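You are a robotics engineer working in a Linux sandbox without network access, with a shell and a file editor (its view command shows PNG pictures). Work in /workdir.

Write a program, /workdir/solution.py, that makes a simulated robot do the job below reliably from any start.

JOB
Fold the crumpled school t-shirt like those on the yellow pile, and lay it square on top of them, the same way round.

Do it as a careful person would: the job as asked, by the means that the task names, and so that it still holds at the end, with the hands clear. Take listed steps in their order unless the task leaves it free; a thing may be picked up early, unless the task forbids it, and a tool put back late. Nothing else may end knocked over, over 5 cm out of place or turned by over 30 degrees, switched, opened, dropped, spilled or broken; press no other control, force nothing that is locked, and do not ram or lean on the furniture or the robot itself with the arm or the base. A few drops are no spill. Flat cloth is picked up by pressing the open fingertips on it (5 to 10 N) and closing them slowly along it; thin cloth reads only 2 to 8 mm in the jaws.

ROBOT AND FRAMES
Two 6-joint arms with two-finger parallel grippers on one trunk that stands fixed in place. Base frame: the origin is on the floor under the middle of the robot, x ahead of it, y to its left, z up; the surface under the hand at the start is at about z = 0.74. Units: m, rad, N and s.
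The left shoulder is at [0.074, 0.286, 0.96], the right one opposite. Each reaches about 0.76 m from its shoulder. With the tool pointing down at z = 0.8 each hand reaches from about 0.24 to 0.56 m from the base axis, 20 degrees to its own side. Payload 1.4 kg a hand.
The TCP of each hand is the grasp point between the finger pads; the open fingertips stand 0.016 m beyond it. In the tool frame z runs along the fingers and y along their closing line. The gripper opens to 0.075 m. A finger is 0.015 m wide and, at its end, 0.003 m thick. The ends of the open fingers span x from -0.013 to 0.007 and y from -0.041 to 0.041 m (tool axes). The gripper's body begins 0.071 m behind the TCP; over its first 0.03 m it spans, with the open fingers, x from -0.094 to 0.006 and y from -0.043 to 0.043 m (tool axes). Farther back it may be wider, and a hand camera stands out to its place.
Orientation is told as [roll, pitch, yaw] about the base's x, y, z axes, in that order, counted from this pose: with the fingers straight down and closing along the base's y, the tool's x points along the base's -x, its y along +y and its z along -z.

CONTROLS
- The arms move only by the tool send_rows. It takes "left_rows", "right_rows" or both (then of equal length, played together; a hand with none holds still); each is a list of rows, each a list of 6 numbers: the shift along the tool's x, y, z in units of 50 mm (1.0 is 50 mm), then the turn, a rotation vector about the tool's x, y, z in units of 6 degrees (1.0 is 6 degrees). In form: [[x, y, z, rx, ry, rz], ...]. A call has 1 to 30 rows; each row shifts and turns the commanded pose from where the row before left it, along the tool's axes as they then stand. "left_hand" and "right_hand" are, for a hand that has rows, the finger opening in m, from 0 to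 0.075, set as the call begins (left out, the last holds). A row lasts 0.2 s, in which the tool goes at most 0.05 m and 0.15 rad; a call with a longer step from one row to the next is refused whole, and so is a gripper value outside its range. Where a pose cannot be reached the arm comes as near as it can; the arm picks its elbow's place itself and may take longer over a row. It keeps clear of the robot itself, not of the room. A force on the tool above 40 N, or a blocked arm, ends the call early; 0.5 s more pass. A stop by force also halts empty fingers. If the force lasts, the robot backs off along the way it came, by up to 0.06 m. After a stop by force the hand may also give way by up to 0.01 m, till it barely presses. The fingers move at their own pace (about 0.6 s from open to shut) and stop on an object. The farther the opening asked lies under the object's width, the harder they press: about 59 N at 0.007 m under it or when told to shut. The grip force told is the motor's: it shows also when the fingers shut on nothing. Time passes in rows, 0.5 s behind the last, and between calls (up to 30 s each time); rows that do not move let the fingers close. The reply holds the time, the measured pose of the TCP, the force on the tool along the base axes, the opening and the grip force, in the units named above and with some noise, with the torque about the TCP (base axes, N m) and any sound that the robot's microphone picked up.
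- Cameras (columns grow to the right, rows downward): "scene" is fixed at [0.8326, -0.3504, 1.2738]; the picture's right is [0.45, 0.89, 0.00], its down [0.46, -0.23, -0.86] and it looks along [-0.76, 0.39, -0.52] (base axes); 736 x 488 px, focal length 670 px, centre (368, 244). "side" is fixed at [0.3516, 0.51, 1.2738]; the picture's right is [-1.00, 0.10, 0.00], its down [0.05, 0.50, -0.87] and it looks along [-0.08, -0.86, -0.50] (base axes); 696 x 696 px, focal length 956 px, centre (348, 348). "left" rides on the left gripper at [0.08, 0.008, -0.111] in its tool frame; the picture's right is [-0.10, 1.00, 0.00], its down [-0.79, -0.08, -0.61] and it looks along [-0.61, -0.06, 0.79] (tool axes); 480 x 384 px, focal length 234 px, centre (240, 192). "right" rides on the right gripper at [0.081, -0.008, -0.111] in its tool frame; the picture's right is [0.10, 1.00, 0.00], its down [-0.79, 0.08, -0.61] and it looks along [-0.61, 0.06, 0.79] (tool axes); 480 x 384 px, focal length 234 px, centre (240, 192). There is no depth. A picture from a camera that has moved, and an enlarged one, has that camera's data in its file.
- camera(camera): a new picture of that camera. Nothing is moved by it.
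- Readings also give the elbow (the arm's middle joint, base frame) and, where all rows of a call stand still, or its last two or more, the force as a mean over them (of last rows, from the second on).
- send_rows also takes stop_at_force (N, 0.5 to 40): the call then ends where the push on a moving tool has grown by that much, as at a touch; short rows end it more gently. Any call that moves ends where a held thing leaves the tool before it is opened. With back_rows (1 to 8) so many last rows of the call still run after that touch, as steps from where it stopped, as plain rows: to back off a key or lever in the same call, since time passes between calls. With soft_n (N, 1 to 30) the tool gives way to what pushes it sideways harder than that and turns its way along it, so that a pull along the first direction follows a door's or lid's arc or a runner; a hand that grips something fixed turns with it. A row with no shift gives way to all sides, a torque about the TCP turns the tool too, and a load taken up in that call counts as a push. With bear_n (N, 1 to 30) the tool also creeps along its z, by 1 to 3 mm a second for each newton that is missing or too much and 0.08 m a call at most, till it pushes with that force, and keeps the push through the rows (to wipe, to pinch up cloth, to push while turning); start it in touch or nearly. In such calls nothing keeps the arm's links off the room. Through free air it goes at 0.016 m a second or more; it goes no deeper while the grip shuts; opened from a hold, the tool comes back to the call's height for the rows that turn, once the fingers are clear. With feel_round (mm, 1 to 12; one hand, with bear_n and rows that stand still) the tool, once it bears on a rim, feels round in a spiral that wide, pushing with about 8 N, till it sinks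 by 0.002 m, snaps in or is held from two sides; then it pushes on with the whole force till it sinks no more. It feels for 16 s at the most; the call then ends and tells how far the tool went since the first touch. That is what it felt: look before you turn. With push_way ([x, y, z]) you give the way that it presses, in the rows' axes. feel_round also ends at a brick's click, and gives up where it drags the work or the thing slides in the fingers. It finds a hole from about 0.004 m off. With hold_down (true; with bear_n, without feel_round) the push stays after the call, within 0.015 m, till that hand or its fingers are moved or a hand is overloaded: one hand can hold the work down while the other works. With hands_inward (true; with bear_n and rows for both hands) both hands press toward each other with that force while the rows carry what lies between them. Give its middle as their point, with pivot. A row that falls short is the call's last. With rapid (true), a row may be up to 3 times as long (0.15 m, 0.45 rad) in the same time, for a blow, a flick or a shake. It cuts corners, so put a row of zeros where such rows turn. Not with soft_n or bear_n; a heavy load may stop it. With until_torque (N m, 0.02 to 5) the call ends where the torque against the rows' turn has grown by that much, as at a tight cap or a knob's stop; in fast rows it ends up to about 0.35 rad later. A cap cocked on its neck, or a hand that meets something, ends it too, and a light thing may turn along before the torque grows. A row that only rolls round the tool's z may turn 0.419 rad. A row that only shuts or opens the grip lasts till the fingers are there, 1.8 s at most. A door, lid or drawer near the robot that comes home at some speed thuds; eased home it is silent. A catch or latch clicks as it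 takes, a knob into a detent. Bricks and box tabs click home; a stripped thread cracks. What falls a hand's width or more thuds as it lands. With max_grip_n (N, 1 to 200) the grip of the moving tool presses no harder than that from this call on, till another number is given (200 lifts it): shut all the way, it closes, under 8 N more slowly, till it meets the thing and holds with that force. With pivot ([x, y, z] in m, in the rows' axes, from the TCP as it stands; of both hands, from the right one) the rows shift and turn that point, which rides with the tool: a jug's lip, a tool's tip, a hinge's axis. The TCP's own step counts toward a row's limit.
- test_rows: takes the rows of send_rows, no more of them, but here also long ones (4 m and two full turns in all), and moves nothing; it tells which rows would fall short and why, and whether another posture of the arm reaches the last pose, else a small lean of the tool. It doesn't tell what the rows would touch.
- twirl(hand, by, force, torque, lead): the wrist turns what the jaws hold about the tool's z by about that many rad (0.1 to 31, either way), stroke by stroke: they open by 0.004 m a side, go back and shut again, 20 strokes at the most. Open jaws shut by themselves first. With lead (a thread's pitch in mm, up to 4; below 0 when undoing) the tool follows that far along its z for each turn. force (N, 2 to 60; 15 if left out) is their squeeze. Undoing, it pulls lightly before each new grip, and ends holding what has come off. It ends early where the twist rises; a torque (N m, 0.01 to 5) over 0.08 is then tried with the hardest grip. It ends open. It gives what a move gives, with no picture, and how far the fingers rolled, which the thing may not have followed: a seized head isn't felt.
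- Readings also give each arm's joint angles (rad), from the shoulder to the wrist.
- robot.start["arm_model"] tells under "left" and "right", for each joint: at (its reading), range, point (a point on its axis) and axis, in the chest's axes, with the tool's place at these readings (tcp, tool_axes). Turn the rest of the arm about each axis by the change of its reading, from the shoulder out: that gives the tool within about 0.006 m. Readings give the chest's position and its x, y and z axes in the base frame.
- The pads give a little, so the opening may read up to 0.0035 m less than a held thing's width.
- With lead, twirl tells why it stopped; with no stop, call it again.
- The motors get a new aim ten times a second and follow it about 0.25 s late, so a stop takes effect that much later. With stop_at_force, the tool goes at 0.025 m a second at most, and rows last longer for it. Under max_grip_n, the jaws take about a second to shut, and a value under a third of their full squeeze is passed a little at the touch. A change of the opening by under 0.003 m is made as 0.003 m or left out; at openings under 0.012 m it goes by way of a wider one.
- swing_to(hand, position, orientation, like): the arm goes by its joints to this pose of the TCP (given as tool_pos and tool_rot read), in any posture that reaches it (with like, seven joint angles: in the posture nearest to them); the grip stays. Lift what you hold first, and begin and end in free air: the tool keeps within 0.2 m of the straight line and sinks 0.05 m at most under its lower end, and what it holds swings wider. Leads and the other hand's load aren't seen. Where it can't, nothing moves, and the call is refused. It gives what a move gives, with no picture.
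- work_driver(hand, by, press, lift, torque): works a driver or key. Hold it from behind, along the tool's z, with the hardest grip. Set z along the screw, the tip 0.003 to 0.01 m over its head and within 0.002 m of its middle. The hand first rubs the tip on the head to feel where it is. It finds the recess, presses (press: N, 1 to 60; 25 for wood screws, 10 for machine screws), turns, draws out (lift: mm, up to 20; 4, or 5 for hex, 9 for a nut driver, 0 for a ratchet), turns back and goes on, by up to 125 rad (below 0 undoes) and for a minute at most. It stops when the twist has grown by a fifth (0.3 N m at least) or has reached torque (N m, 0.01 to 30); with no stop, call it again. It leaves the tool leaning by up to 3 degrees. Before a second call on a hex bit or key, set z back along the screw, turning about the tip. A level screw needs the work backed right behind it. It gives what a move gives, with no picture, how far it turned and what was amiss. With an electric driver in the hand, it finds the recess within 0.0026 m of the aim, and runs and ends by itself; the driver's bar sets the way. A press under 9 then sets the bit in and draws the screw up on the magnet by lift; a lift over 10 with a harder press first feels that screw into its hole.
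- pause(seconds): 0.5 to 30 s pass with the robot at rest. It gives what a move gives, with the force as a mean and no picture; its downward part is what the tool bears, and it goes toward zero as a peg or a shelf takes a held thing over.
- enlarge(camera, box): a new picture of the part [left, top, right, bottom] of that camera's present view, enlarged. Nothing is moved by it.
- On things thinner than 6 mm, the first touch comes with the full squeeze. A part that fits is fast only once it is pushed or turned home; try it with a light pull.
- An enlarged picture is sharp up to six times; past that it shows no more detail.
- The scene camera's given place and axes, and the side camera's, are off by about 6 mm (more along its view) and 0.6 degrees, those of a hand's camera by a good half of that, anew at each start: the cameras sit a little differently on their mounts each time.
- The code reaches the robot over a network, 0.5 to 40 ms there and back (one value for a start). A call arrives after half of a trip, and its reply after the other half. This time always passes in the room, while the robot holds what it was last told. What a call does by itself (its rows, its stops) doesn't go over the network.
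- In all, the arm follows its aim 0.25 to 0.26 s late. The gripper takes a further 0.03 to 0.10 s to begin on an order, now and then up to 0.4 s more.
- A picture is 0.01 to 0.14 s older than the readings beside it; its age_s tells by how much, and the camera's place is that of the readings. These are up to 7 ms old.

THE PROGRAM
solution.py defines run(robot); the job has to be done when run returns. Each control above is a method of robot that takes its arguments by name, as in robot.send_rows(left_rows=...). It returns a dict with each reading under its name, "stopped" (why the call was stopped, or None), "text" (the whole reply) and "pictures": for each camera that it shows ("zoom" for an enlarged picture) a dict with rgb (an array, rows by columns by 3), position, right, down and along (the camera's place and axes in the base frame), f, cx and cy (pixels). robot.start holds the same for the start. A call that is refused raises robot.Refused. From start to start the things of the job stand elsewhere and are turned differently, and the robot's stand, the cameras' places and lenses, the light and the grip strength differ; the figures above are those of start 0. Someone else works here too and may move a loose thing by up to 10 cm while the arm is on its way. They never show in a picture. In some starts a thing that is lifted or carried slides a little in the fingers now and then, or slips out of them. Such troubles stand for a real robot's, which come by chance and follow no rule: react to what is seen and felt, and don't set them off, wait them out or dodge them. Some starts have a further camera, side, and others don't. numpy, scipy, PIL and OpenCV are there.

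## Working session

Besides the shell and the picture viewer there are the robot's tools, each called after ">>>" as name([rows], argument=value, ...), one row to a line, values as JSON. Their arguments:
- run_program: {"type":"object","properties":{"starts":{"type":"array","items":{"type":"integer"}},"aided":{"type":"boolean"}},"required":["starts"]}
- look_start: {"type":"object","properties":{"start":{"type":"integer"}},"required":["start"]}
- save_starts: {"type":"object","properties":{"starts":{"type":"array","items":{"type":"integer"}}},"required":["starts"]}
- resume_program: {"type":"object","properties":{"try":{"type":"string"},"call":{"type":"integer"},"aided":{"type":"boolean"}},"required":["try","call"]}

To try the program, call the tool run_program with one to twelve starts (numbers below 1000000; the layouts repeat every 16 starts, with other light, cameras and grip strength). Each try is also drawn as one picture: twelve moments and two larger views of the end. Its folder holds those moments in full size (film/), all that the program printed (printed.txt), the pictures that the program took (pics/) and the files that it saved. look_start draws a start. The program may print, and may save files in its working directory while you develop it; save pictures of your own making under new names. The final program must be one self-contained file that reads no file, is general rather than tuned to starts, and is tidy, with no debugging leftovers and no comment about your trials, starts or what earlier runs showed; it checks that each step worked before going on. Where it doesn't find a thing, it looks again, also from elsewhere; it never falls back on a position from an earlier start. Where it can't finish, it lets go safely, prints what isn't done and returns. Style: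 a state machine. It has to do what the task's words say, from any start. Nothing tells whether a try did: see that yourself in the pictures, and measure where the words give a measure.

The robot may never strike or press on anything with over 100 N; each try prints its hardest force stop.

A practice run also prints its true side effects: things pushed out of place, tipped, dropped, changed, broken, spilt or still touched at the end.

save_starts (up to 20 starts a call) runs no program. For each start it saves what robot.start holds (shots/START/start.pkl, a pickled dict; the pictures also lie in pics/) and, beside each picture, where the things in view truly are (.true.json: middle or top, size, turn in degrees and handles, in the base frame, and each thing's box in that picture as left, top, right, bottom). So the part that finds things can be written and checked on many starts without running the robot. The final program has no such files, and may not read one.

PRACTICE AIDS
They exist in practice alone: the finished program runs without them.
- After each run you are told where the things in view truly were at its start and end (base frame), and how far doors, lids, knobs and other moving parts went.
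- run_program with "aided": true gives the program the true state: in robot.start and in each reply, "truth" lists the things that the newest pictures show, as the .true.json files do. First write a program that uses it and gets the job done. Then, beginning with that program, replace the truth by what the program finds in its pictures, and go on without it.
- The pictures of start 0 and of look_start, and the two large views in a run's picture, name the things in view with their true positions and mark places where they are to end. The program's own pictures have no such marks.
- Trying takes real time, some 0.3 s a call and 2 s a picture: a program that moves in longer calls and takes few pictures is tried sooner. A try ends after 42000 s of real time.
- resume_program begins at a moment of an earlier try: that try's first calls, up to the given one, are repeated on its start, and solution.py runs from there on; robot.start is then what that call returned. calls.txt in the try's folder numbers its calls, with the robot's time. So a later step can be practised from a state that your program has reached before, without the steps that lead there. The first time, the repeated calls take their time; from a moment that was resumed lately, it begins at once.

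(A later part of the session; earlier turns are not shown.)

```bash
cd /workdir; cat dev/src/25_scene.py dev/src/30_move.py
```

```text
# ---------------------------------------------------------------- the table and the pile

ROOM = Grid((0.0, -1.0), (1.05, 1.0), 0.003)


def around(centre, reach, cell=0.002):
    return Grid(np.asarray(centre)[:2] - reach, np.asarray(centre)[:2] + reach, cell)


def find_table(views, agreed):
    """Cells of the table's top, and those among them on which nothing but cloth lies."""
    votes = weight = 0
    for view in views:
        quality = view.quality(ROOM)
        votes = votes + quality * view.flat(view.cloth | view.pale & (view.light > 0.6), ROOM)
        weight = weight + quality
    labels, count = ndimage.label(grown(grown(votes > 0.55 * weight + 0.01, -4), 4))
    hits = np.bincount(ROOM.sample(labels, agreed, 0).astype(int), minlength=count + 2)
    bare = labels == 1 + np.argmax(hits[1:])
    table = ROOM.fill(cv2.convexHull(ROOM.outline(bare).astype(np.float32))[:, 0])
    return table, bare


def find_room(table, bare, cloth):
    """The free part of the table: bare or under the shirt, and a hand's width from other things."""
    free = bare | grown(cloth, 17) & table
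    things = grown(table & ~free & (shelf_distance(ROOM.xy) > 0.06), -10)
    return grown(grown(free, 5), -5) & ~grown(things, 25)


def depth_in(mask, grid):
    """How far each cell lies inside a mask; below zero outside it."""
    return grid.cell * (ndimage.distance_transform_edt(mask) - ndimage.distance_transform_edt(~mask))


class Frame:
    """A place and a direction on the table; its coordinates run along that way and to the left of it."""

    def __init__(self, origin, way):
        self.origin, self.way = np.array(origin, float), unit(way)
        self.axes = np.array([self.way, across(self.way)])

    def place(self, local):
        return self.origin + np.asarray(local) @ self.axes

    def above(self, local):
        """Points in the air from two coordinates and a height over the table."""
        local = np.asarray(local, float)
        return at(self.place(local[..., :2]), TABLE + local[..., 2])

    def local(self, xy):
        return (np.asarray(xy)[..., :2] - self.origin) @ self.axes.T


def beaded(corners, step=0.01):
    """Evenly spaced points along a chain of corners."""
    lengths = np.r_[0, np.cumsum(np.linalg.norm(np.diff(corners, axis=0), axis=1))]
    return np.stack([np.interp(np.arange(0, lengths[-1], step), lengths, column) for column in corners.T], -1)


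def find_site(room, footprint, effort, liked=0.0, leeway=60):
    """The frame in which a footprint lies on the free table and the hands have the least effort, and its cost.

    The effort is told by a function; it is given one that turns the hands' local points into places in many frames.
    """
    origins = ROOM.xy[::4, ::4][(room[::4, ::4] > 0.02) & (ROOM.xy[::4, ::4, 0] < 0.7)]
    footprint, best = beaded(np.r_[footprint, footprint[:1]], 0.05), (np.inf, None)
    footprint = np.r_[footprint, (footprint[::3] + footprint.mean(0)) / 2]
    for offset in np.radians(np.arange(-leeway, leeway + 1, 10)):
        frame = Frame((0, 0), heading(liked + offset))
        margins = ROOM.sample(room, origins[:, None] + frame.place(footprint), 0)
        costs = 0.03 * offset ** 2 + (4 * np.maximum(0.008 - margins, 0) + 0.03 * np.maximum(0.04 - margins, 0)).sum(1)
        costs += effort(lambda plan: {hand: at(origins, 0.0)[:, None] + frame.above(points) for hand, points in plan.items()})
        if costs.min() < best[0]:
            best = costs.min(), Frame(origins[costs.argmin()], frame.way)
    return best[1], best[0]


def abreast(profile, span):
    """Routes for both hands side by side, from a list of (way travelled, height); the left hand is at half the span."""
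    return {hand: np.insert(np.array(profile, float), 1, side * span / 2, 1) for hand, side in SIDE.items()}


class Packet:
    """A folded shirt seen from above: its middle, the way its collar points, and its length and width."""

    def __init__(self, chart, mask):
        grid = chart.grid
        self.outline = grid.outline(mask)
        cells = grid.xy[mask]
        angles = np.radians(np.arange(0, 90, 0.5))
        along, sideways = cells[::3] @ heading(angles).T, cells[::3] @ across(heading(angles)).T
        spans = [np.percentile(side, [2, 98], axis=0) for side in (along, sideways)]
        sizes = np.array([span[1] - span[0] for span in spans]) / 0.96
        best = np.argmin(sizes.prod(0))
        axes = np.array([heading(angles[best]), across(heading(angles[best]))])
        self.centre = np.array([span[:, best].mean() for span in spans]) @ axes
        longer = np.argmax(sizes[:, best])
        self.length, self.width = sizes[longer, best], sizes[1 - longer, best]
        self.fullness = len(cells) * grid.cell ** 2 / (self.length * self.width)
        badge = grown(grown(chart.badge & mask, -0.008 / grid.cell), 0.008 / grid.cell)
        self.badge = grid.xy[badge].mean(0) if badge.any() else None
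        self.way = axes[longer]
        if self.badge is not None and (self.badge - self.centre) @ self.way > 0:
            self.way = -self.way

    def place(self, along, sideways=0.0):
        return self.centre + np.multiply.outer(along, self.way) + np.multiply.outer(sideways, across(self.way))

    def corners(self, margin=0.0):
        return self.place(np.array([1, 1, -1, -1]) * (self.length / 2 + margin),
                          np.array([1, -1, -1, 1]) * (self.width / 2 + margin))


def badge_height(views, centre):
    """The height at which the views agree best on where the badge is."""
    grid = around(centre, 0.14, 0.004)
    heights, scores = np.arange(TABLE + 0.01, TABLE + 0.11, 0.003), []
    for z in heights:
        badges = np.array([view.flat(view.badge & view.clear, grid, z) for view in views])
        badges = badges[badges.sum((1, 2)) > 25]
        scores.append((badges.sum(0) ** 2).sum() / badges.sum() if len(badges) > 1 else 0)
    return heights[np.argmax(scores)] if max(scores) > 1.3 else None


def find_stack(views, centre, top):
    """The outline of what lies stacked up to a height, its sides left out."""
    grid = around(centre, 0.24)
    chart = Map(views, grid, top - 0.004)
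    chart.cloth &= Map(views, grid, TABLE + 0.008).cloth
    blobs = chart.blobs()
    if not blobs:
        return None
    stack = Packet(chart, min(blobs, key=lambda blob: np.linalg.norm(grid.xy[blob].mean(0) - centre)))
    stack.top, stack.chart = top, chart
    return stack


def find_pile(views, table):
    """The full rectangle with a badge on top among the patches of cloth."""
    chart = Map(views, ROOM, TABLE + 0.02)
    chart.cloth &= table
    stacks = []
    for blob in chart.blobs(0.015):
        centre = ROOM.xy[blob].mean(0)
        stacks.append(find_stack(views, centre, badge_height(views, centre) or TABLE + 0.04))
    stacks = [stack for stack in stacks if stack and stack.fullness > 0.9]
    return max(stacks, key=lambda stack: stack.fullness + 0.1 * (stack.badge is not None), default=None)

# ---------------------------------------------------------------- moving

PARKED = {hand: np.array([0.25 * side, 0.0, 1.75, 1.35, 0.0, 0.0]) for hand, side in SIDE.items()}


class Setback(Exception):
    """A step did not work out; the job lets go and takes stock anew."""


class Hands:
    """Moves both arms along true fingertip poses and takes their pictures."""

    def __init__(self, robot):
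        self.robot = robot
        self.arms = {hand: Arm(hand, robot.start) for hand in SIDE}
        self.lookouts = {}

    def __getitem__(self, hand):
        return self.arms[hand]

    def send(self, aims, grip=None, touching=False, **options):
        """Play commanded poses, one a row, and check that whatever was held still is."""
        length = len(next(iter(aims.values()))[0])
        for first in range(0, length, 30):
            call = dict(options)
            for hand, (places, axes) in aims.items():
                arm = self.arms[hand]
                p = np.r_[[arm.aim[0]], places[first:first + 30]]
                R = np.r_[[arm.aim[1]], axes[first:first + 30]]
                shifts = np.einsum('nji,nj->ni', R[:-1], np.diff(p, axis=0)) / 0.05
                turns = Rotation.from_matrix(np.swapaxes(R[:-1], 1, 2) @ R[1:]).as_rotvec() / np.radians(6)
                call[hand + '_rows'] = np.hstack([shifts, turns]).tolist()
                if grip and hand in grip:
                    call[hand + '_hand'] = float(grip[hand])
                    arm.holding &= grip[hand] == 0
                arm.aim = p[-1], R[-1]
            reply = self.robot.send_rows(**call)
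            for arm in self.arms.values():
                arm.note(reply)
            short = any('out of reach' in key for key in reply)
            missed = max(np.linalg.norm(self.arms[hand].aim[0] - self.arms[hand].read[0]) for hand in aims)
            self.trace_call(call, reply)  # DEV
            for hand in aims:
                self._follow(self.arms[hand], short or bool(reply['stopped']), touching)
            if any(arm.holding and arm.width < 0.0006 for arm in self.arms.values()):
                raise Setback('the shirt slipped from the fingers')
            if reply['stopped']:
                raise Setback('a move was stopped: %s' % reply['stopped'])
            if short and (missed > 0.03 or first + 30 < length):
                raise Setback('a move fell short')

    @staticmethod
    def _follow(arm, cut_short, touching):
        """Keep the commanded pose in step with the robot's, which a stop or a push shifts."""
        if touching and not cut_short:
            arm.unsure = True
            return
        share = 1.0 if cut_short or arm.unsure else 0.4
        lag = Rotation.from_matrix(arm.read[1] @ arm.aim[1].T).as_rotvec()
        arm.aim = arm.aim[0] + share * (arm.read[0] - arm.aim[0]), turn(share * lag) @ arm.aim[1]
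        arm.unsure = cut_short

    def play(self, aims, step=0.048, swing=0.145, hold=0, **options):
        """Follow commanded poses, equally many for each hand, at an even pace."""
        paths, costs = {}, []
        for hand, (places, axes) in aims.items():
            aim = self.arms[hand].aim
            paths[hand] = places, turns = np.r_[[aim[0]], places], Rotation.from_matrix(np.r_[[aim[1]], axes])
            costs += [np.linalg.norm(np.diff(places, axis=0), axis=1) / step,
                      (turns[:-1].inv() * turns[1:]).magnitude() / swing]
        clock = np.r_[0, np.cumsum(np.max(costs, 0) + 1e-6)]
        ticks = np.r_[np.linspace(0, clock[-1], int(np.ceil(clock[-1])) + 1)[1:], [clock[-1]] * hold]
        return self.send({hand: (np.stack([np.interp(ticks, clock, column) for column in places.T], -1),
                                 Slerp(clock, turns)(ticks).as_matrix())
                          for hand, (places, turns) in paths.items()}, **options)

    def glide(self, paths, **options):
        """Follow true fingertip poses."""
        return self.play({hand: self.arms[hand].command(np.reshape(tips, (-1, 3)), np.reshape(axes, (-1, 3, 3)))
                          for hand, (tips, axes) in paths.items()}, **options)

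    def shift(self, moves, **options):
        """Shift hands without turning them."""
        return self.play({hand: ((self.arms[hand].aim[0] + move)[None], self.arms[hand].aim[1][None])
                          for hand, move in moves.items()}, **options)

    def stay(self, hands, rows=1, **options):
        return self.send({hand: tuple(np.repeat(part[None], rows, 0) for part in self.arms[hand].aim)
                          for hand in hands}, **options)

    def course(self, hand, pose, points, turns=0.0, tilts=(0.0, 0.0), firm=0.3, other=None):
        """Fingertip poses from a pose through points, and their cost; the tool is to turn and tilt as given."""
        points = np.r_[[pose[0]], np.reshape(points, (-1, 3))]
        shares = np.linspace(0, 1, len(points))[1:]
        yaw, tilt = yaw_and_lean(pose[1])
        turns = np.r_[0, turns * shares if np.isscalar(turns) else turns]
        tilts = np.r_[[tilt], np.broadcast_to(tilts, (len(shares), 2))]
        marks = np.linspace(0, len(shares), 3 * len(shares) + 1)[1:]
        path = np.stack([np.interp(marks, np.arange(len(points)), column) for column in np.c_[points, turns, tilts].T], -1)
        axes, cost = self.arms[hand].axes_along(pose[1], path[:, :3], yaw + path[:, 3], path[:, 4:], firm, other)
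        return (path[:, :3], axes), cost

    def carry(self, routes, turns=0.0, tilts=(0.0, 0.0), firm=0.3, **options):
        """Take the fingertips through points, turning and tilting the tools, and leaning them as the reach asks."""
        paths, order = {}, list(routes)
        for hand in order + order[:-1]:
            other = self.arms[OTHER[hand]]
            body = None if other.hand in routes else other.balls
            if other.hand in paths:
                body = balls(other.hand, other.solve(*paths[other.hand])[0])
            paths[hand] = self.course(hand, self.arms[hand].pose, routes[hand], turns, tilts, firm, body)[0]
        self.glide(paths, **options)

    def stretch(self, longest):
        """Draw the hands apart step by step till the cloth holds them back; returns the length between them."""
        left, right = self.arms['left'], self.arms['right']
        line = unit(left.tip - right.tip)
        lag = 0.0
        while lag < 0.014 and np.linalg.norm(left.tip - right.tip) < longest:
            self.carry({hand: self.arms[hand].pose[0] + 0.018 * side * line for hand, side in SIDE.items()}, touching=True)
            lag = (left.aim[0] - left.read[0] - right.aim[0] + right.read[0]) @ line
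        left.unsure = right.unsure = False
        return np.linalg.norm(left.tip - right.tip) - 0.3 * lag

    def travel(self, goals, **options):
        """Go by the joints to joint angles, on the shortest of several ways that keeps the arms apart."""
        now = {hand: arm.joints for hand, arm in self.arms.items()}
        last = {**now, **goals}
        free = [hand for hand in SIDE if not self.arms[hand].holding]
        parked = {**now, **{hand: PARKED[hand] for hand in free}}

        def spread(posture):
            return {hand: np.r_[(q[0] + PARKED[hand][0]) / 2, q[1:]] if hand in free else q for hand, q in posture.items()}

        def legs(one, two):
            return [[two]] + [[{**one, hand: two[hand]}, two] for hand in SIDE]

        plans = legs(now, last) + [[spread(now), last], [spread(last), last], [spread(now), spread(last), last]]
        plans += [out + back for out in legs(now, parked) for back in legs(parked, last)]
        ranked, shares = [], np.linspace(0, 1, 13)[:, None]
        for plan in plans:
            ways = {hand: np.concatenate([one[hand] + shares * (two[hand] - one[hand]) for one, two in zip([now] + plan, plan)])
                    for hand in SIDE}
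            gaps = gap_between(*(balls(hand, ways[hand]) for hand in SIDE))
            length = np.abs(np.diff(np.hstack(list(ways.values())), axis=0)).max(1).sum()
            ranked.append((length + 500 * max(min(0.02, gaps[0], gaps[-1]) - gaps.min(), 0), len(ranked), ways))
        cost, index, ways = min(ranked)
        if index:  # DEV
            self.trace('travel plan', index, round(cost, 1))  # DEV
        aims = {}
        for hand, way in ways.items():
            if hand in goals or np.ptp(way, axis=0).any():
                places, axes = forward(hand, way[1:])[:2]
                places[:, 2] = np.maximum(places[:, 2], min(self.arms[hand].aim[0][2], places[-1, 2]))
                aims[hand] = places, axes
        self.play(aims, step=0.07, swing=0.26, rapid=True, **options)

    def stand_aside(self, hands):
        """Park empty hands high up before their own shoulders."""
        self.rise(hands)
        self.travel({hand: PARKED[hand] for hand in hands})

    def rise(self, hands, height=TABLE + 0.11, **options):
        """Lift hands straight out of the cloth."""
        low = [hand for hand in hands if self.arms[hand].pose[0][2] < height - 0.01]
        if low:
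            self.carry({hand: at(self.arms[hand].pose[0], height) for hand in low}, **options)

    def let_go(self, hands, opening=0.03):
        self.stay(hands, grip={hand: opening for hand in hands}, touching=True)
        self.rise(hands)

    def view(self, hand):
        view = View(hand, self.robot.camera(camera=hand)['pictures'][hand], self.arms)
        if self.arms[hand].white is not None:
            view.classify(self.arms[hand].white)
        return view

    def _lookouts(self, hand):
        """Many high postures of an arm, with the place and axes of its camera."""
        if hand not in self.lookouts:
            q = np.random.default_rng(0).uniform([-1.1, -0.5, 0.6, 0.9, -0.6, -1.95], [1.1, 0.9, 1.9, 1.46, 0.6, 1.95],
                                                 (9000, 6))
            p, R = forward(hand, q)[:2]
            good = (p[:, 2] > TABLE + 0.2) & (R[:, 2, 2] < -0.7) & (own_gap(hand, q) > 0.02) & (np.abs(p[:, 1]) < 0.66)
            side = SIDE[hand]
            axes = np.array([[-0.1 * side, 0.995, 0], [-0.785, -0.079 * side, -0.615], [-0.612, -0.061 * side, 0.789]])
            self.lookouts[hand] = q[good], p[good] + R[good] @ HAND_CAMERA, axes @ np.swapaxes(R[good], 1, 2)
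        return self.lookouts[hand]

    def _best_lookout(self, hand, points, known, other, taken):
        """The posture whose picture adds the most to what is known of these points."""
        q, places, axes = self._lookouts(hand)
        rays = points - places[:, None]
        local = rays @ np.swapaxes(axes, 1, 2)
        cells = np.clip(local[..., :2] / np.maximum(local[..., 2:], 1e-3) * [SIDE[hand], 1] * 50 + 60, 0, 119).astype(int)
        clear = np.zeros((120, 120), np.uint8)
        clear[23:98, 13:108] = 1
        cv2.fillPoly(clear, [(GRIPPER_OUTLINE * 50 + 60).astype(np.int32)], 0)
        quality = grown(clear, -3)[cells[..., 1], cells[..., 0]] * (0.4 - 0.6 * unit(rays)[..., 2] ** 3)
        effort = np.abs(q - self.arms[hand].joints).max(1)
        for view in taken:
            effort += 10 * (np.linalg.norm(places - view.position, axis=1) < 0.1)
        order = np.argsort(0.03 * effort - np.maximum(quality - known, 0).mean(1))[:150]
        ways, room = unit(rays[order]), other[0] - places[order, None]
        hidden = (np.linalg.norm(np.cross(ways[:, :, None], room[:, None]), axis=-1) < other[1] + 0.015).any(-1)
        quality = quality[order] * ~hidden
        score = np.maximum(quality - known, 0).mean(1) - 0.03 * effort[order]
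        score += 10 * np.minimum(gap_between(balls(hand, q[order]), other) - 0.04, 0)
        return q[order[np.argmax(score)]], quality[np.argmax(score)]

    def look(self, points, hands=tuple(SIDE), rounds=3, least=1):
        """Views from empty hands that together show these points."""
        self.rise(hands)
        known, views = np.zeros(len(points)), []
        for _ in range(rounds):
            goals, expected = {}, known
            for hand in sorted(hands, key=lambda name: -SIDE[name] * points[:, 1].mean()):
                other = OTHER[hand]
                if other in goals:
                    body = balls(other, goals[other])
                elif other in hands:
                    body = balls(other, PARKED[other])
                else:
                    body = self.arms[other].balls
                goals[hand], quality = self._best_lookout(hand, points, 0.8 * expected, body, views)
                expected = np.maximum(expected, quality)
            self.travel(goals, grip={hand: OPEN for hand in hands}, hold=1)
            for hand in hands:
                view = self.view(hand)
                views.append(view)
                shown = ndimage.map_coordinates(view.clear, view.project(points)[:, ::-1].T, order=0)
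                known = np.maximum(known, shown * (0.4 - 0.6 * unit(points - view.position)[:, 2] ** 3))
            if (known > 0.45).mean() >= 0.97 and len(views) >= least:
                break
        return views

    def pinch_poses(self, hand, spot, closing, slant=0.6, goal=None, turning=0.0, z=TABLE):
        """Tool axes that reach a spot with level fingertips and can turn so far on the way to a goal; the best first."""
        yaws = np.radians(np.arange(0, 360, 15)) + bearing(closing)
        yaws, leans = (a.ravel() for a in np.meshgrid(yaws, np.radians(np.arange(-45, 46, 5))))
        R = posed(yaws, heading(yaws) * leans[:, None])
        q, slack = self.arms[hand].solve(at(spot, z) + np.array([(0, 0, 0), (0, 0, 0.07)])[:, None], R)
        askew = wrap(yaws + np.pi / 2 - bearing(closing), np.pi)
        base = shoulder_axis(hand)[:2]
        roll = q[0, :, 5] - turning + (0 if goal is None else bearing(goal[:2] - base) - bearing(spot - base))
        cost = 1.5 * leans ** 2 + 0.05 * (q[0, :, 5] ** 2 + roll ** 2) + 5 * np.maximum(np.abs(roll) - 1.9, 0) + (askew / slant) ** 2
        order = np.argsort(cost)
        order = order[(slack.min(0)[order] > 0) & (cost[order] < 20)]
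        return R[order], q[0, order], cost[order]

    def choose(self, grips, slant=0.6, goals=None, turning=0.0):
        """The best (spot, tool axes) for one or both hands at their (spot, way inwards), and the cost."""
        options = [[part[:50] for part in self.pinch_poses(hand, spot, across(inward), slant, goals and goals[hand], turning)]
                   for hand, (spot, inward) in grips.items()]
        axes, joints, costs = zip(*options)
        total = costs[0]
        if len(grips) > 1:
            one, two = grips
            gaps = gap_between(balls(one, joints[0][:, None]), balls(two, joints[1][None]))
            total = np.where(gaps > 0.018, costs[0][:, None] + costs[1] + 20 * np.maximum(0.04 - gaps, 0), np.inf)
        if not np.isfinite(total).any():
            return None, np.inf
        picks = np.unravel_index(total.argmin(), total.shape)
        return {hand: (grips[hand][0], own[pick]) for hand, own, pick in zip(grips, axes, picks)}, total.min()

    def press(self, grasps, opening, force, z=TABLE, top=0.025):
        """Press open fingertips on the cloth at each (spot, axes)."""
        self.rise(list(grasps), z + 0.07)
        above = {hand: self.arms[hand].solve(at(spot, z + 0.07), R)[0] for hand, (spot, R) in grasps.items()}
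        idle = [hand for hand in SIDE if hand not in grasps and not self.arms[hand].holding]
        if idle:
            above[idle[0]] = PARKED[idle[0]]
        self.travel(above, grip={hand: opening for hand in grasps})
        self.glide({hand: ([at(spot, z + top), at(spot, z + 0.005)], [R, R]) for hand, (spot, R) in grasps.items()},
                   step=0.025, touching=True)
        self.stay(grasps, 2, bear_n=force, touching=True)
        for hand in grasps:
            arm = self.arms[hand]
            arm.aim = at(arm.aim[0], arm.read[0][2] - 0.001 * force), arm.aim[1]

    def pinch(self, grasps, opening=0.04, z=TABLE, top=0.025):
        """Press open fingertips on the cloth and close them along it."""
        self.press(grasps, opening, 6, z, top)
        self.stay(grasps, grip={hand: 0.0 for hand in grasps}, max_grip_n=50, touching=True)
        for hand in grasps:
            self.arms[hand].holding = self.arms[hand].width > 0.0008
        if not all(self.arms[hand].holding for hand in grasps):
            raise Setback('the fingers shut on nothing')

    def level_axes(self, hand, tips, turns):
        """Tool axes that keep both fingertips level through points while they turn by these angles, and the cost."""
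        leans = np.radians(np.arange(-45, 46, 15))
        yaws, first, last = (a.reshape(-1, 1) for a in np.meshgrid(np.radians(np.arange(0, 360, 15)), leans, leans))
        yaws, leans = yaws + turns, first + (last - first) * np.linspace(0, 1, len(tips))
        R = posed(yaws, heading(yaws) * leans[..., None])
        q, slack = self.arms[hand].solve(tips, R)
        costs = (leans ** 2 + 0.05 * q[..., 5] ** 2 + 100 * np.maximum(0.02 - slack, 0)).mean(1)
        return R[costs.argmin()], costs.min()

    def shove(self, tips, turns, force=4):
        """Press one open hand on folded cloth, and slide that through points while turning it by these angles."""
        options = {hand: self.level_axes(hand, tips, turns) for hand in SIDE}
        hand = min(SIDE, key=lambda name: options[name][1])
        axes, cost = options[hand]
        self.trace('shove', hand, round(cost, 2), np.r_[yaw_and_lean(axes[0])], np.r_[yaw_and_lean(axes[-1])], tips[0], tips[-1])  # DEV
        if cost > 2:
            raise Setback('the folded shirt is out of reach')
        self.press({hand: (tips[0, :2], axes[0])}, OPEN, force, tips[0, 2], 0.04)
        sunk = self.arms[hand].pose[0][2] - tips[0, 2]
        self.glide({hand: (tips[1:] + sunk * UP, axes[1:])}, step=0.03, swing=0.12, bear_n=force, touching=True)
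        self.rise([hand], tips[0, 2] + 0.11, firm=2)


def yaw_and_lean(R):
    """The yaw and lean from which posed gives these tool axes."""
    lean = unit(R[:2, 2]) * np.arctan2(np.linalg.norm(R[:2, 2]), -R[2, 2])
    return bearing(-(turn(at(across(lean), 0.0)) @ R)[:, 0]), lean
```

```bash
cd /workdir; cat dev/src/40_shirt.py; sed -n 1,230p dev/src/50_job.py
```

```text
# ---------------------------------------------------------------- the shirt


class Cloth:
    """The shirt as it lies: its cells, its outline, and how pointed each place of the outline is."""

    def __init__(self, chart, mask):
        self.chart, self.grid, self.mask = chart, chart.grid, mask
        self.outline = self.grid.outline(mask)
        self.centre = self.grid.xy[mask].mean(0)
        self.area = mask.sum() * self.grid.cell ** 2
        kernel = disc(0.035 / self.grid.cell).astype(np.float32)
        layers = cv2.filter2D(at(self.grid.xy, 1.0) * mask[..., None], -1, kernel / kernel.sum())
        sums = layers[tuple(np.round(self.grid.index(self.outline)).astype(int).T)]
        self.bluntness = sums[:, 2]
        self.inward = unit(sums[:, :2] / sums[:, 2:] - self.outline)

    def grip_at(self, index, depth=0.018):
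        """The spot just inside a place of the outline, and the way inwards from there."""
        return self.outline[index] + depth * self.inward[index], self.inward[index]

    def tip_towards(self, way, near=None, within=0.09):
        """The place of the outline that lies farthest along a way, among those near a point."""
        score = self.outline @ unit(way) - 0.03 * self.bluntness
        if near is not None:
            score -= 3 * np.maximum(np.linalg.norm(self.outline - near, axis=1) - within, 0)
        return np.argmax(score)


# The flat shirt: how far each corner lies from the hem and from the middle line.
HEM, ARMPIT, CUFF, SLEEVE, SHOULDER, COLLAR, NECK = HALF_SHIRT = np.array(
    [(0, 0.155), (0.255, 0.157), (0.248, 0.203), (0.332, 0.246), (0.382, 0.14), (0.425, 0.05), (0.413, 0)])
SHIRT = np.r_[HALF_SHIRT, HALF_SHIRT[-2::-1] * [1, -1]]


def match_shirt(cloth):
    """The frame in which the body of the pattern covers the cloth best, and how well, up to one."""
    grid, patch = around(cloth.centre, 0.5, 0.008), around((0, 0), 0.32, 0.008)
    mask = cloth.grid.sample(cloth.mask, grid.xy)
    best = 0, None
    for angle in np.radians(np.arange(0, 360, 5)):
        frame = Frame(-0.2 * heading(angle), heading(angle))
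        along, sideways = np.moveaxis(np.abs(frame.local(patch.xy) + [0.05, 0]) - [0.05, 0], -1, 0)
        inside = patch.fill(frame.place(SHIRT))
        weights = inside * np.where((along < 0.27) & (sideways < 0.16), 1.0, 0.5)
        weights -= 1.0 * (~inside & (along < 0.2) & (along > -0.05) & (sideways < 0.22))
        score = cv2.matchTemplate(mask, (weights / weights[inside].sum()).astype(np.float32), cv2.TM_CCORR)
        if score.max() > best[0]:
            corner = grid.place(np.unravel_index(score.argmax(), score.shape))
            best = score.max(), Frame(corner - patch.low + frame.origin, frame.way)
    return best[1], best[0]


def settle(frame, cloth, points):
    """The frame adjusted so that points of the pattern lie on the cloth's outline, and how far each stays outside."""
    depth = -depth_in(cloth.mask, cloth.grid)

    def moved(change):
        return Frame(frame.origin + change[:2], heading(bearing(frame.way) + change[2] / 0.2))

    def misses(change):
        return cloth.grid.sample(depth, moved(change[:3] * 0.01).place(points))

    found = np.zeros(3)
    for scale in (0.03, 0.015):
        found = optimize.least_squares(misses, found, lambda x: optimize.approx_fprime(x, misses, 0.2),
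                                       loss='cauchy', f_scale=scale).x
    return moved(found * 0.01), misses(found)

# ---------------------------------------------------------------- the job

P = {}
# Postures for the first look round: radius, outward swing, height, lean and spin of the tool.
SURVEY = [(0.20, -35, 1.02, 0, 0), (0.30, -35, 0.98, 0, 60), (0.25, -25, 1.08, 20, 0), (0.42, -10, 0.95, 0, -80),
          (0.42, 20, 0.90, 25, 0), (0.33, 40, 0.98, 0, 0), (0.22, 35, 1.02, 0, 0)]
# How far from the hem the hands hold the crease of a side.
CREASE = np.array([0.025, 0.375])
CREASE_SPAN = np.ptp(CREASE)


def spread_over(grid, mask, count=90):
    """About so many table points, evenly spread over a mask."""
    step = max(1, int(np.sqrt(mask.sum() / count)))
    return at(grid.xy[::step, ::step][mask[::step, ::step]], TABLE)


def points_in(polygon, margin=0.03):
    return spread_over(ROOM, grown(ROOM.fill(polygon), margin / ROOM.cell))


def box(along, sideways):
    """The corners of a rectangle between two limits each way."""
    return np.array([(along[i], sideways[j]) for i, j in ((0, 0), (0, 1), (1, 1), (1, 0))], float)


class Job:
    """The state machine: each state is a method that returns the next one."""

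    def __init__(self, robot):
        self.hands = Hands(robot)
        self.table = self.free = self.room = self.pile = self.cloth = self.frame = None
        self.trails = self.spreads = 0

    # ---- looking

    def survey(self):
        hands, views = self.hands, []
        for radius, swing, height, lean, spin in SURVEY:
            goals = {}
            for hand, side in SIDE.items():
                out = heading(np.radians(swing * side))
                R = posed(np.radians((swing + spin) * side), out * np.radians(lean))
                goals[hand] = inverse(hand, at(shoulder_axis(hand)[:2] + radius * out, height), R)[0]
            hands.travel(goals, hold=1)
            views += [hands.view(hand) for hand in SIDE]
        for hand, arm in hands.arms.items():
            own = [view for view in views if view.hand == hand]
            arm.white = table_white(own)
            for view in own:
                view.classify(arm.white)
        agreed = calibrate(views, hands.arms, ROOM)
        self.table, bare = find_table(views, agreed)
        self.pile = find_pile(views, self.table)
        chart = Map(views, ROOM)
        self.free = find_room(self.table, bare, chart.cloth)
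        self.see_pile()
        self.cloth = self.shirt_in(chart)
        self.keep('survey', chart, lines=[(self.pile.corners(), (255, 0, 0)), (ROOM.outline(self.room > 0), (0, 0, 255))])  # DEV
        return self.take_tip

    def nearer_hand(self, xy):
        return min(SIDE, key=lambda hand: np.linalg.norm(xy - shoulder_axis(hand)[:2]))

    def see_pile(self):
        """Measure the pile from near by."""
        hand = self.nearer_hand(self.pile.centre)
        points = points_in(self.pile.corners(), 0.05)
        views = self.hands.look(at(points, self.pile.top), [hand], least=3)
        top = badge_height(views, self.pile.centre) or self.pile.top
        self.pile = find_stack(views, self.pile.centre, top) or self.pile
        self.room = depth_in(self.free & ~ROOM.fill(self.pile.corners(0.02)), ROOM)
        self.trace('pile', self.pile.centre, self.pile.way, self.pile.top, self.pile.length, self.pile.width, self.pile.badge)  # DEV
        self.keep('pile', self.pile.chart, lines=[(self.pile.corners(), (255, 0, 0))])  # DEV

    def shirt_in(self, chart):
        grid = chart.grid
        chart.cloth &= (ROOM.sample(self.table, grid.xy) > 0.5) & ~grid.fill(self.pile.corners(0.025))
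        blobs = chart.blobs()
        return Cloth(chart, blobs[0]) if blobs else None

    def see_shirt(self, expected, hands=tuple(SIDE)):
        """Look at the points where the shirt should be, and then at whatever of its outline is still unseen."""
        grid = around(expected.mean(0), 0.42)
        views = self.hands.look(expected, hands)
        for _ in range(2):
            chart = Map(views, grid)
            self.cloth = self.shirt_in(chart)
            if self.cloth is None:
                raise Setback('the shirt is not where it was')
            unseen = grown(self.cloth.mask, 4) & ~chart.seen
            if unseen.sum() < 30 or len(hands) < 2:
                break
            views += self.hands.look(spread_over(grid, grown(unseen, 12), 40), hands, rounds=1)
        return self.cloth

    # ---- opening the shirt out

    def grasp_for(self, hand, spot, inward, slant=0.6):
        """The best tool axes for pinching up a tip, and their cost."""
        axes, _, costs = self.hands.pinch_poses(hand, spot, across(inward), slant)
        return (axes[0], costs[0]) if len(axes) else (None, np.inf)

    def trail_site(self, lead):
        route = [(-0.22, 0, 0.56), (-0.1, 0, 0.47), (0.27, 0, 0.2)]
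        ends = [(-0.2, 0, 0), (-0.05, 0, 0)]
        plan = {lead: route + ends, OTHER[lead]: ends}
        site, cost = find_site(self.room, box((-0.2, 0.3), (-0.08, 0.08)),
                               lambda place: sum(strain(*item).sum(1) for item in place(plan).items()), SIDE[lead], 90)
        return cost, lead, site, route

    def take_tip(self):
        """Pinch up the most pointed place of the outline."""
        cloth = self.see_shirt(spread_over(self.cloth.grid, grown(self.cloth.mask, 0.03 / self.cloth.grid.cell)))
        options = []
        for hand in SIDE:
            effort = self.trail_site(hand)[0]
            for index in np.argsort(cloth.bluntness)[:150:6]:
                spot, inward = cloth.grip_at(index, 0.025)
                axes, cost = self.grasp_for(hand, spot, inward)
                options.append((effort + cloth.bluntness[index] + 0.05 * cost, index, hand, spot, axes))
        _, _, self.lead, spot, axes = min(options)
        self.keep('heap', cloth.chart, [spot], cloth.mask)  # DEV
        if axes is None:
            raise Setback('the shirt is out of reach')
        self.hands.stand_aside([OTHER[self.lead]])
        self.hands.pinch({self.lead: (spot, axes)})
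        self.trails = self.spreads = 0
        return self.trail

    def trail(self):
        """Let the shirt hang from one hand and draw it out on the table, so that its lowest corner lies free."""
        hands, lead = self.hands, self.lead
        site, route = self.trail_site(lead)[2:]
        here, route = hands[lead].tip, site.above(route)
        hands.carry({lead: [at(here, TABLE + 0.25), at((here + route[0]) / 2, TABLE + 0.5), route[0]]}, firm=0)
        self.snap('hang')  # DEV
        hands.carry({lead: route[1:]}, firm=0)
        cloth = self.see_shirt(points_in(site.place(box((-0.24, 0.08), (-0.08, 0.08)))), [OTHER[lead]])
        spot, inward = cloth.grip_at(cloth.tip_towards(-site.way))
        self.trace('trail', lead, site.origin, site.way, 'tip', site.local(spot))  # DEV
        self.keep('trail', cloth.chart, [spot], cloth.mask)  # DEV
        self.trails += 1
        hand = OTHER[lead] if self.trails > 1 else lead
        axes = self.grasp_for(hand, spot, inward)[0]
        if axes is None:
            raise Setback('the free corner is out of reach')
        if hand == lead:
            hands.let_go([lead])
            hands.stand_aside([OTHER[lead]])
        hands.pinch({hand: (spot, axes)})
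        return self.trail if hand == lead else self.spread

    def hang(self, goals, shares=(0.05, 0.35, 0.75, 1), rises=(0.25, 0.6, 0.9, 1)):
        """Lift the shirt with both hands to two places, never drawing them farther apart than at either end."""
        tips = {hand: self.hands[hand].tip for hand in SIDE}
        middle, line = (tips['left'] + tips['right']) / 2, (tips['left'] - tips['right'])[:2]
        new_middle, new_line = (goals['left'] + goals['right']) / 2, (goals['left'] - goals['right'])[:2]
        swing = wrap(bearing(new_line) - bearing(line))
        shares, rises = np.array(shares), np.array(rises)
        halves = (np.linalg.norm(line) * (1 - shares) + np.linalg.norm(new_line) * shares) / 2
        centres = middle[:2] + shares[:, None] * (new_middle - middle)[:2]
        offsets = halves[:, None] * heading(bearing(line) + shares * swing)
        self.hands.carry({hand: at(centres + side * offsets, tips[hand][2] + rises * (goals[hand][2] - tips[hand][2]))
                          for hand, side in SIDE.items()}, swing * shares, firm=0.05)

    def spread_site(self, span):
        depth, last = (0.35, 0.02) if span > 0.4 else (0.46, 0.16)
        profile = [(-0.22, 0.5), (-0.22, depth + 0.04), (-0.12, depth - 0.03), (0.17, last + 0.04), (0.21, last), (0.21, 0.015)]
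        routes = abreast(profile, span)
        footprint = np.array([(0.21, span / 2), (0.21, 0), (0.21, -span / 2), (0, -0.19), (-0.17, -0.16), (-0.17, 0.16), (0, 0.19)])
        return find_site(self.room, footprint, lambda place: route_strain(place(routes)))[0], routes

    def spread(self):
        """Hold the shirt up taut between both hands, and draw it down on the table."""
        hands = self.hands
        site, routes = self.spread_site(0.48)
        apart = min(np.linalg.norm(hands['left'].tip - hands['right'].tip), 0.44)
        self.hang({hand: site.above((-0.17, side * max(apart, 0.22) / 2, 0.48)) for hand, side in SIDE.items()})
        span = hands.stretch(0.52)
        self.snap('spread')  # DEV
        site, routes = self.spread_site(span - 0.005)
        self.trace('spread', round(span, 3), site.origin, site.way)  # DEV
        hands.carry({hand: site.above(route) for hand, route in routes.items()}, firm=0.05)
        self.ends = {hand: hands[hand].tip[:2] for hand in SIDE}
        hands.let_go(list(SIDE))
        self.site = site
        self.spreads += 1
        self.see_shirt(points_in(site.place(box((-0.2, 0.22), (-span / 2 - 0.03, span / 2 + 0.03)))))
        return self.take_stock

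    def take_stock(self):
        """Choose the next two corners: one side of the shirt if it lies open, else the lowest corner and a held one."""
        cloth = self.cloth
        frame, score = match_shirt(cloth)
        self.trace('stock', round(score, 3), frame.origin, frame.way, 'badge', cloth.chart.badge.sum() * 0.04)  # DEV
        self.keep('stock', cloth.chart, [], cloth.mask, [(frame.place(SHIRT), (0, 255, 0) if score > 0.68 else (255, 0, 0))])  # DEV
        if score > 0.68:
            self.frame = frame
            return self.take_hem
        if self.spreads > 3:
            return self.take_tip
        apex = cloth.grip_at(cloth.tip_towards(-self.site.way))
        options = []
        for hand, side in SIDE.items():
            end = cloth.grip_at(cloth.tip_towards(self.site.axes.T @ [0.5, side], self.ends[hand], 0.05))
            grasps, cost = self.hands.choose({hand: end, OTHER[hand]: apex})
            options.append((cost + 5 * (hand != self.lead), hand, grasps))
        cost, hand, grasps = min(options)
        if not np.isfinite(cost):
            return self.take_tip
        self.hands.pinch(grasps)
        self.lead = OTHER[hand]
        return self.spread

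    def face_up(self):
        """Whether the badge shows at its place in the pattern."""
        chart = self.cloth.chart
        near = np.linalg.norm(self.frame.local(chart.grid.xy) - [0.28, 0], axis=-1) < 0.08
        return (chart.badge & near).sum() * chart.grid.cell ** 2 > 0.0005

    def take_hem(self):
        """Pinch both corners of the hem."""
        cloth, frame = self.cloth, self.frame
        corners = [cloth.grip_at(cloth.tip_towards(frame.axes.T @ (-1, side), frame.place(HEM * [1, side]), 0.06))
                   for side in (1, -1)]
        options = [self.hands.choose(dict(zip(SIDE, corners[::side]))) + (side,) for side in (1, -1)]
        grasps, cost, side = min(options, key=lambda option: option[1])
        if grasps is None or not np.isfinite(cost):
```

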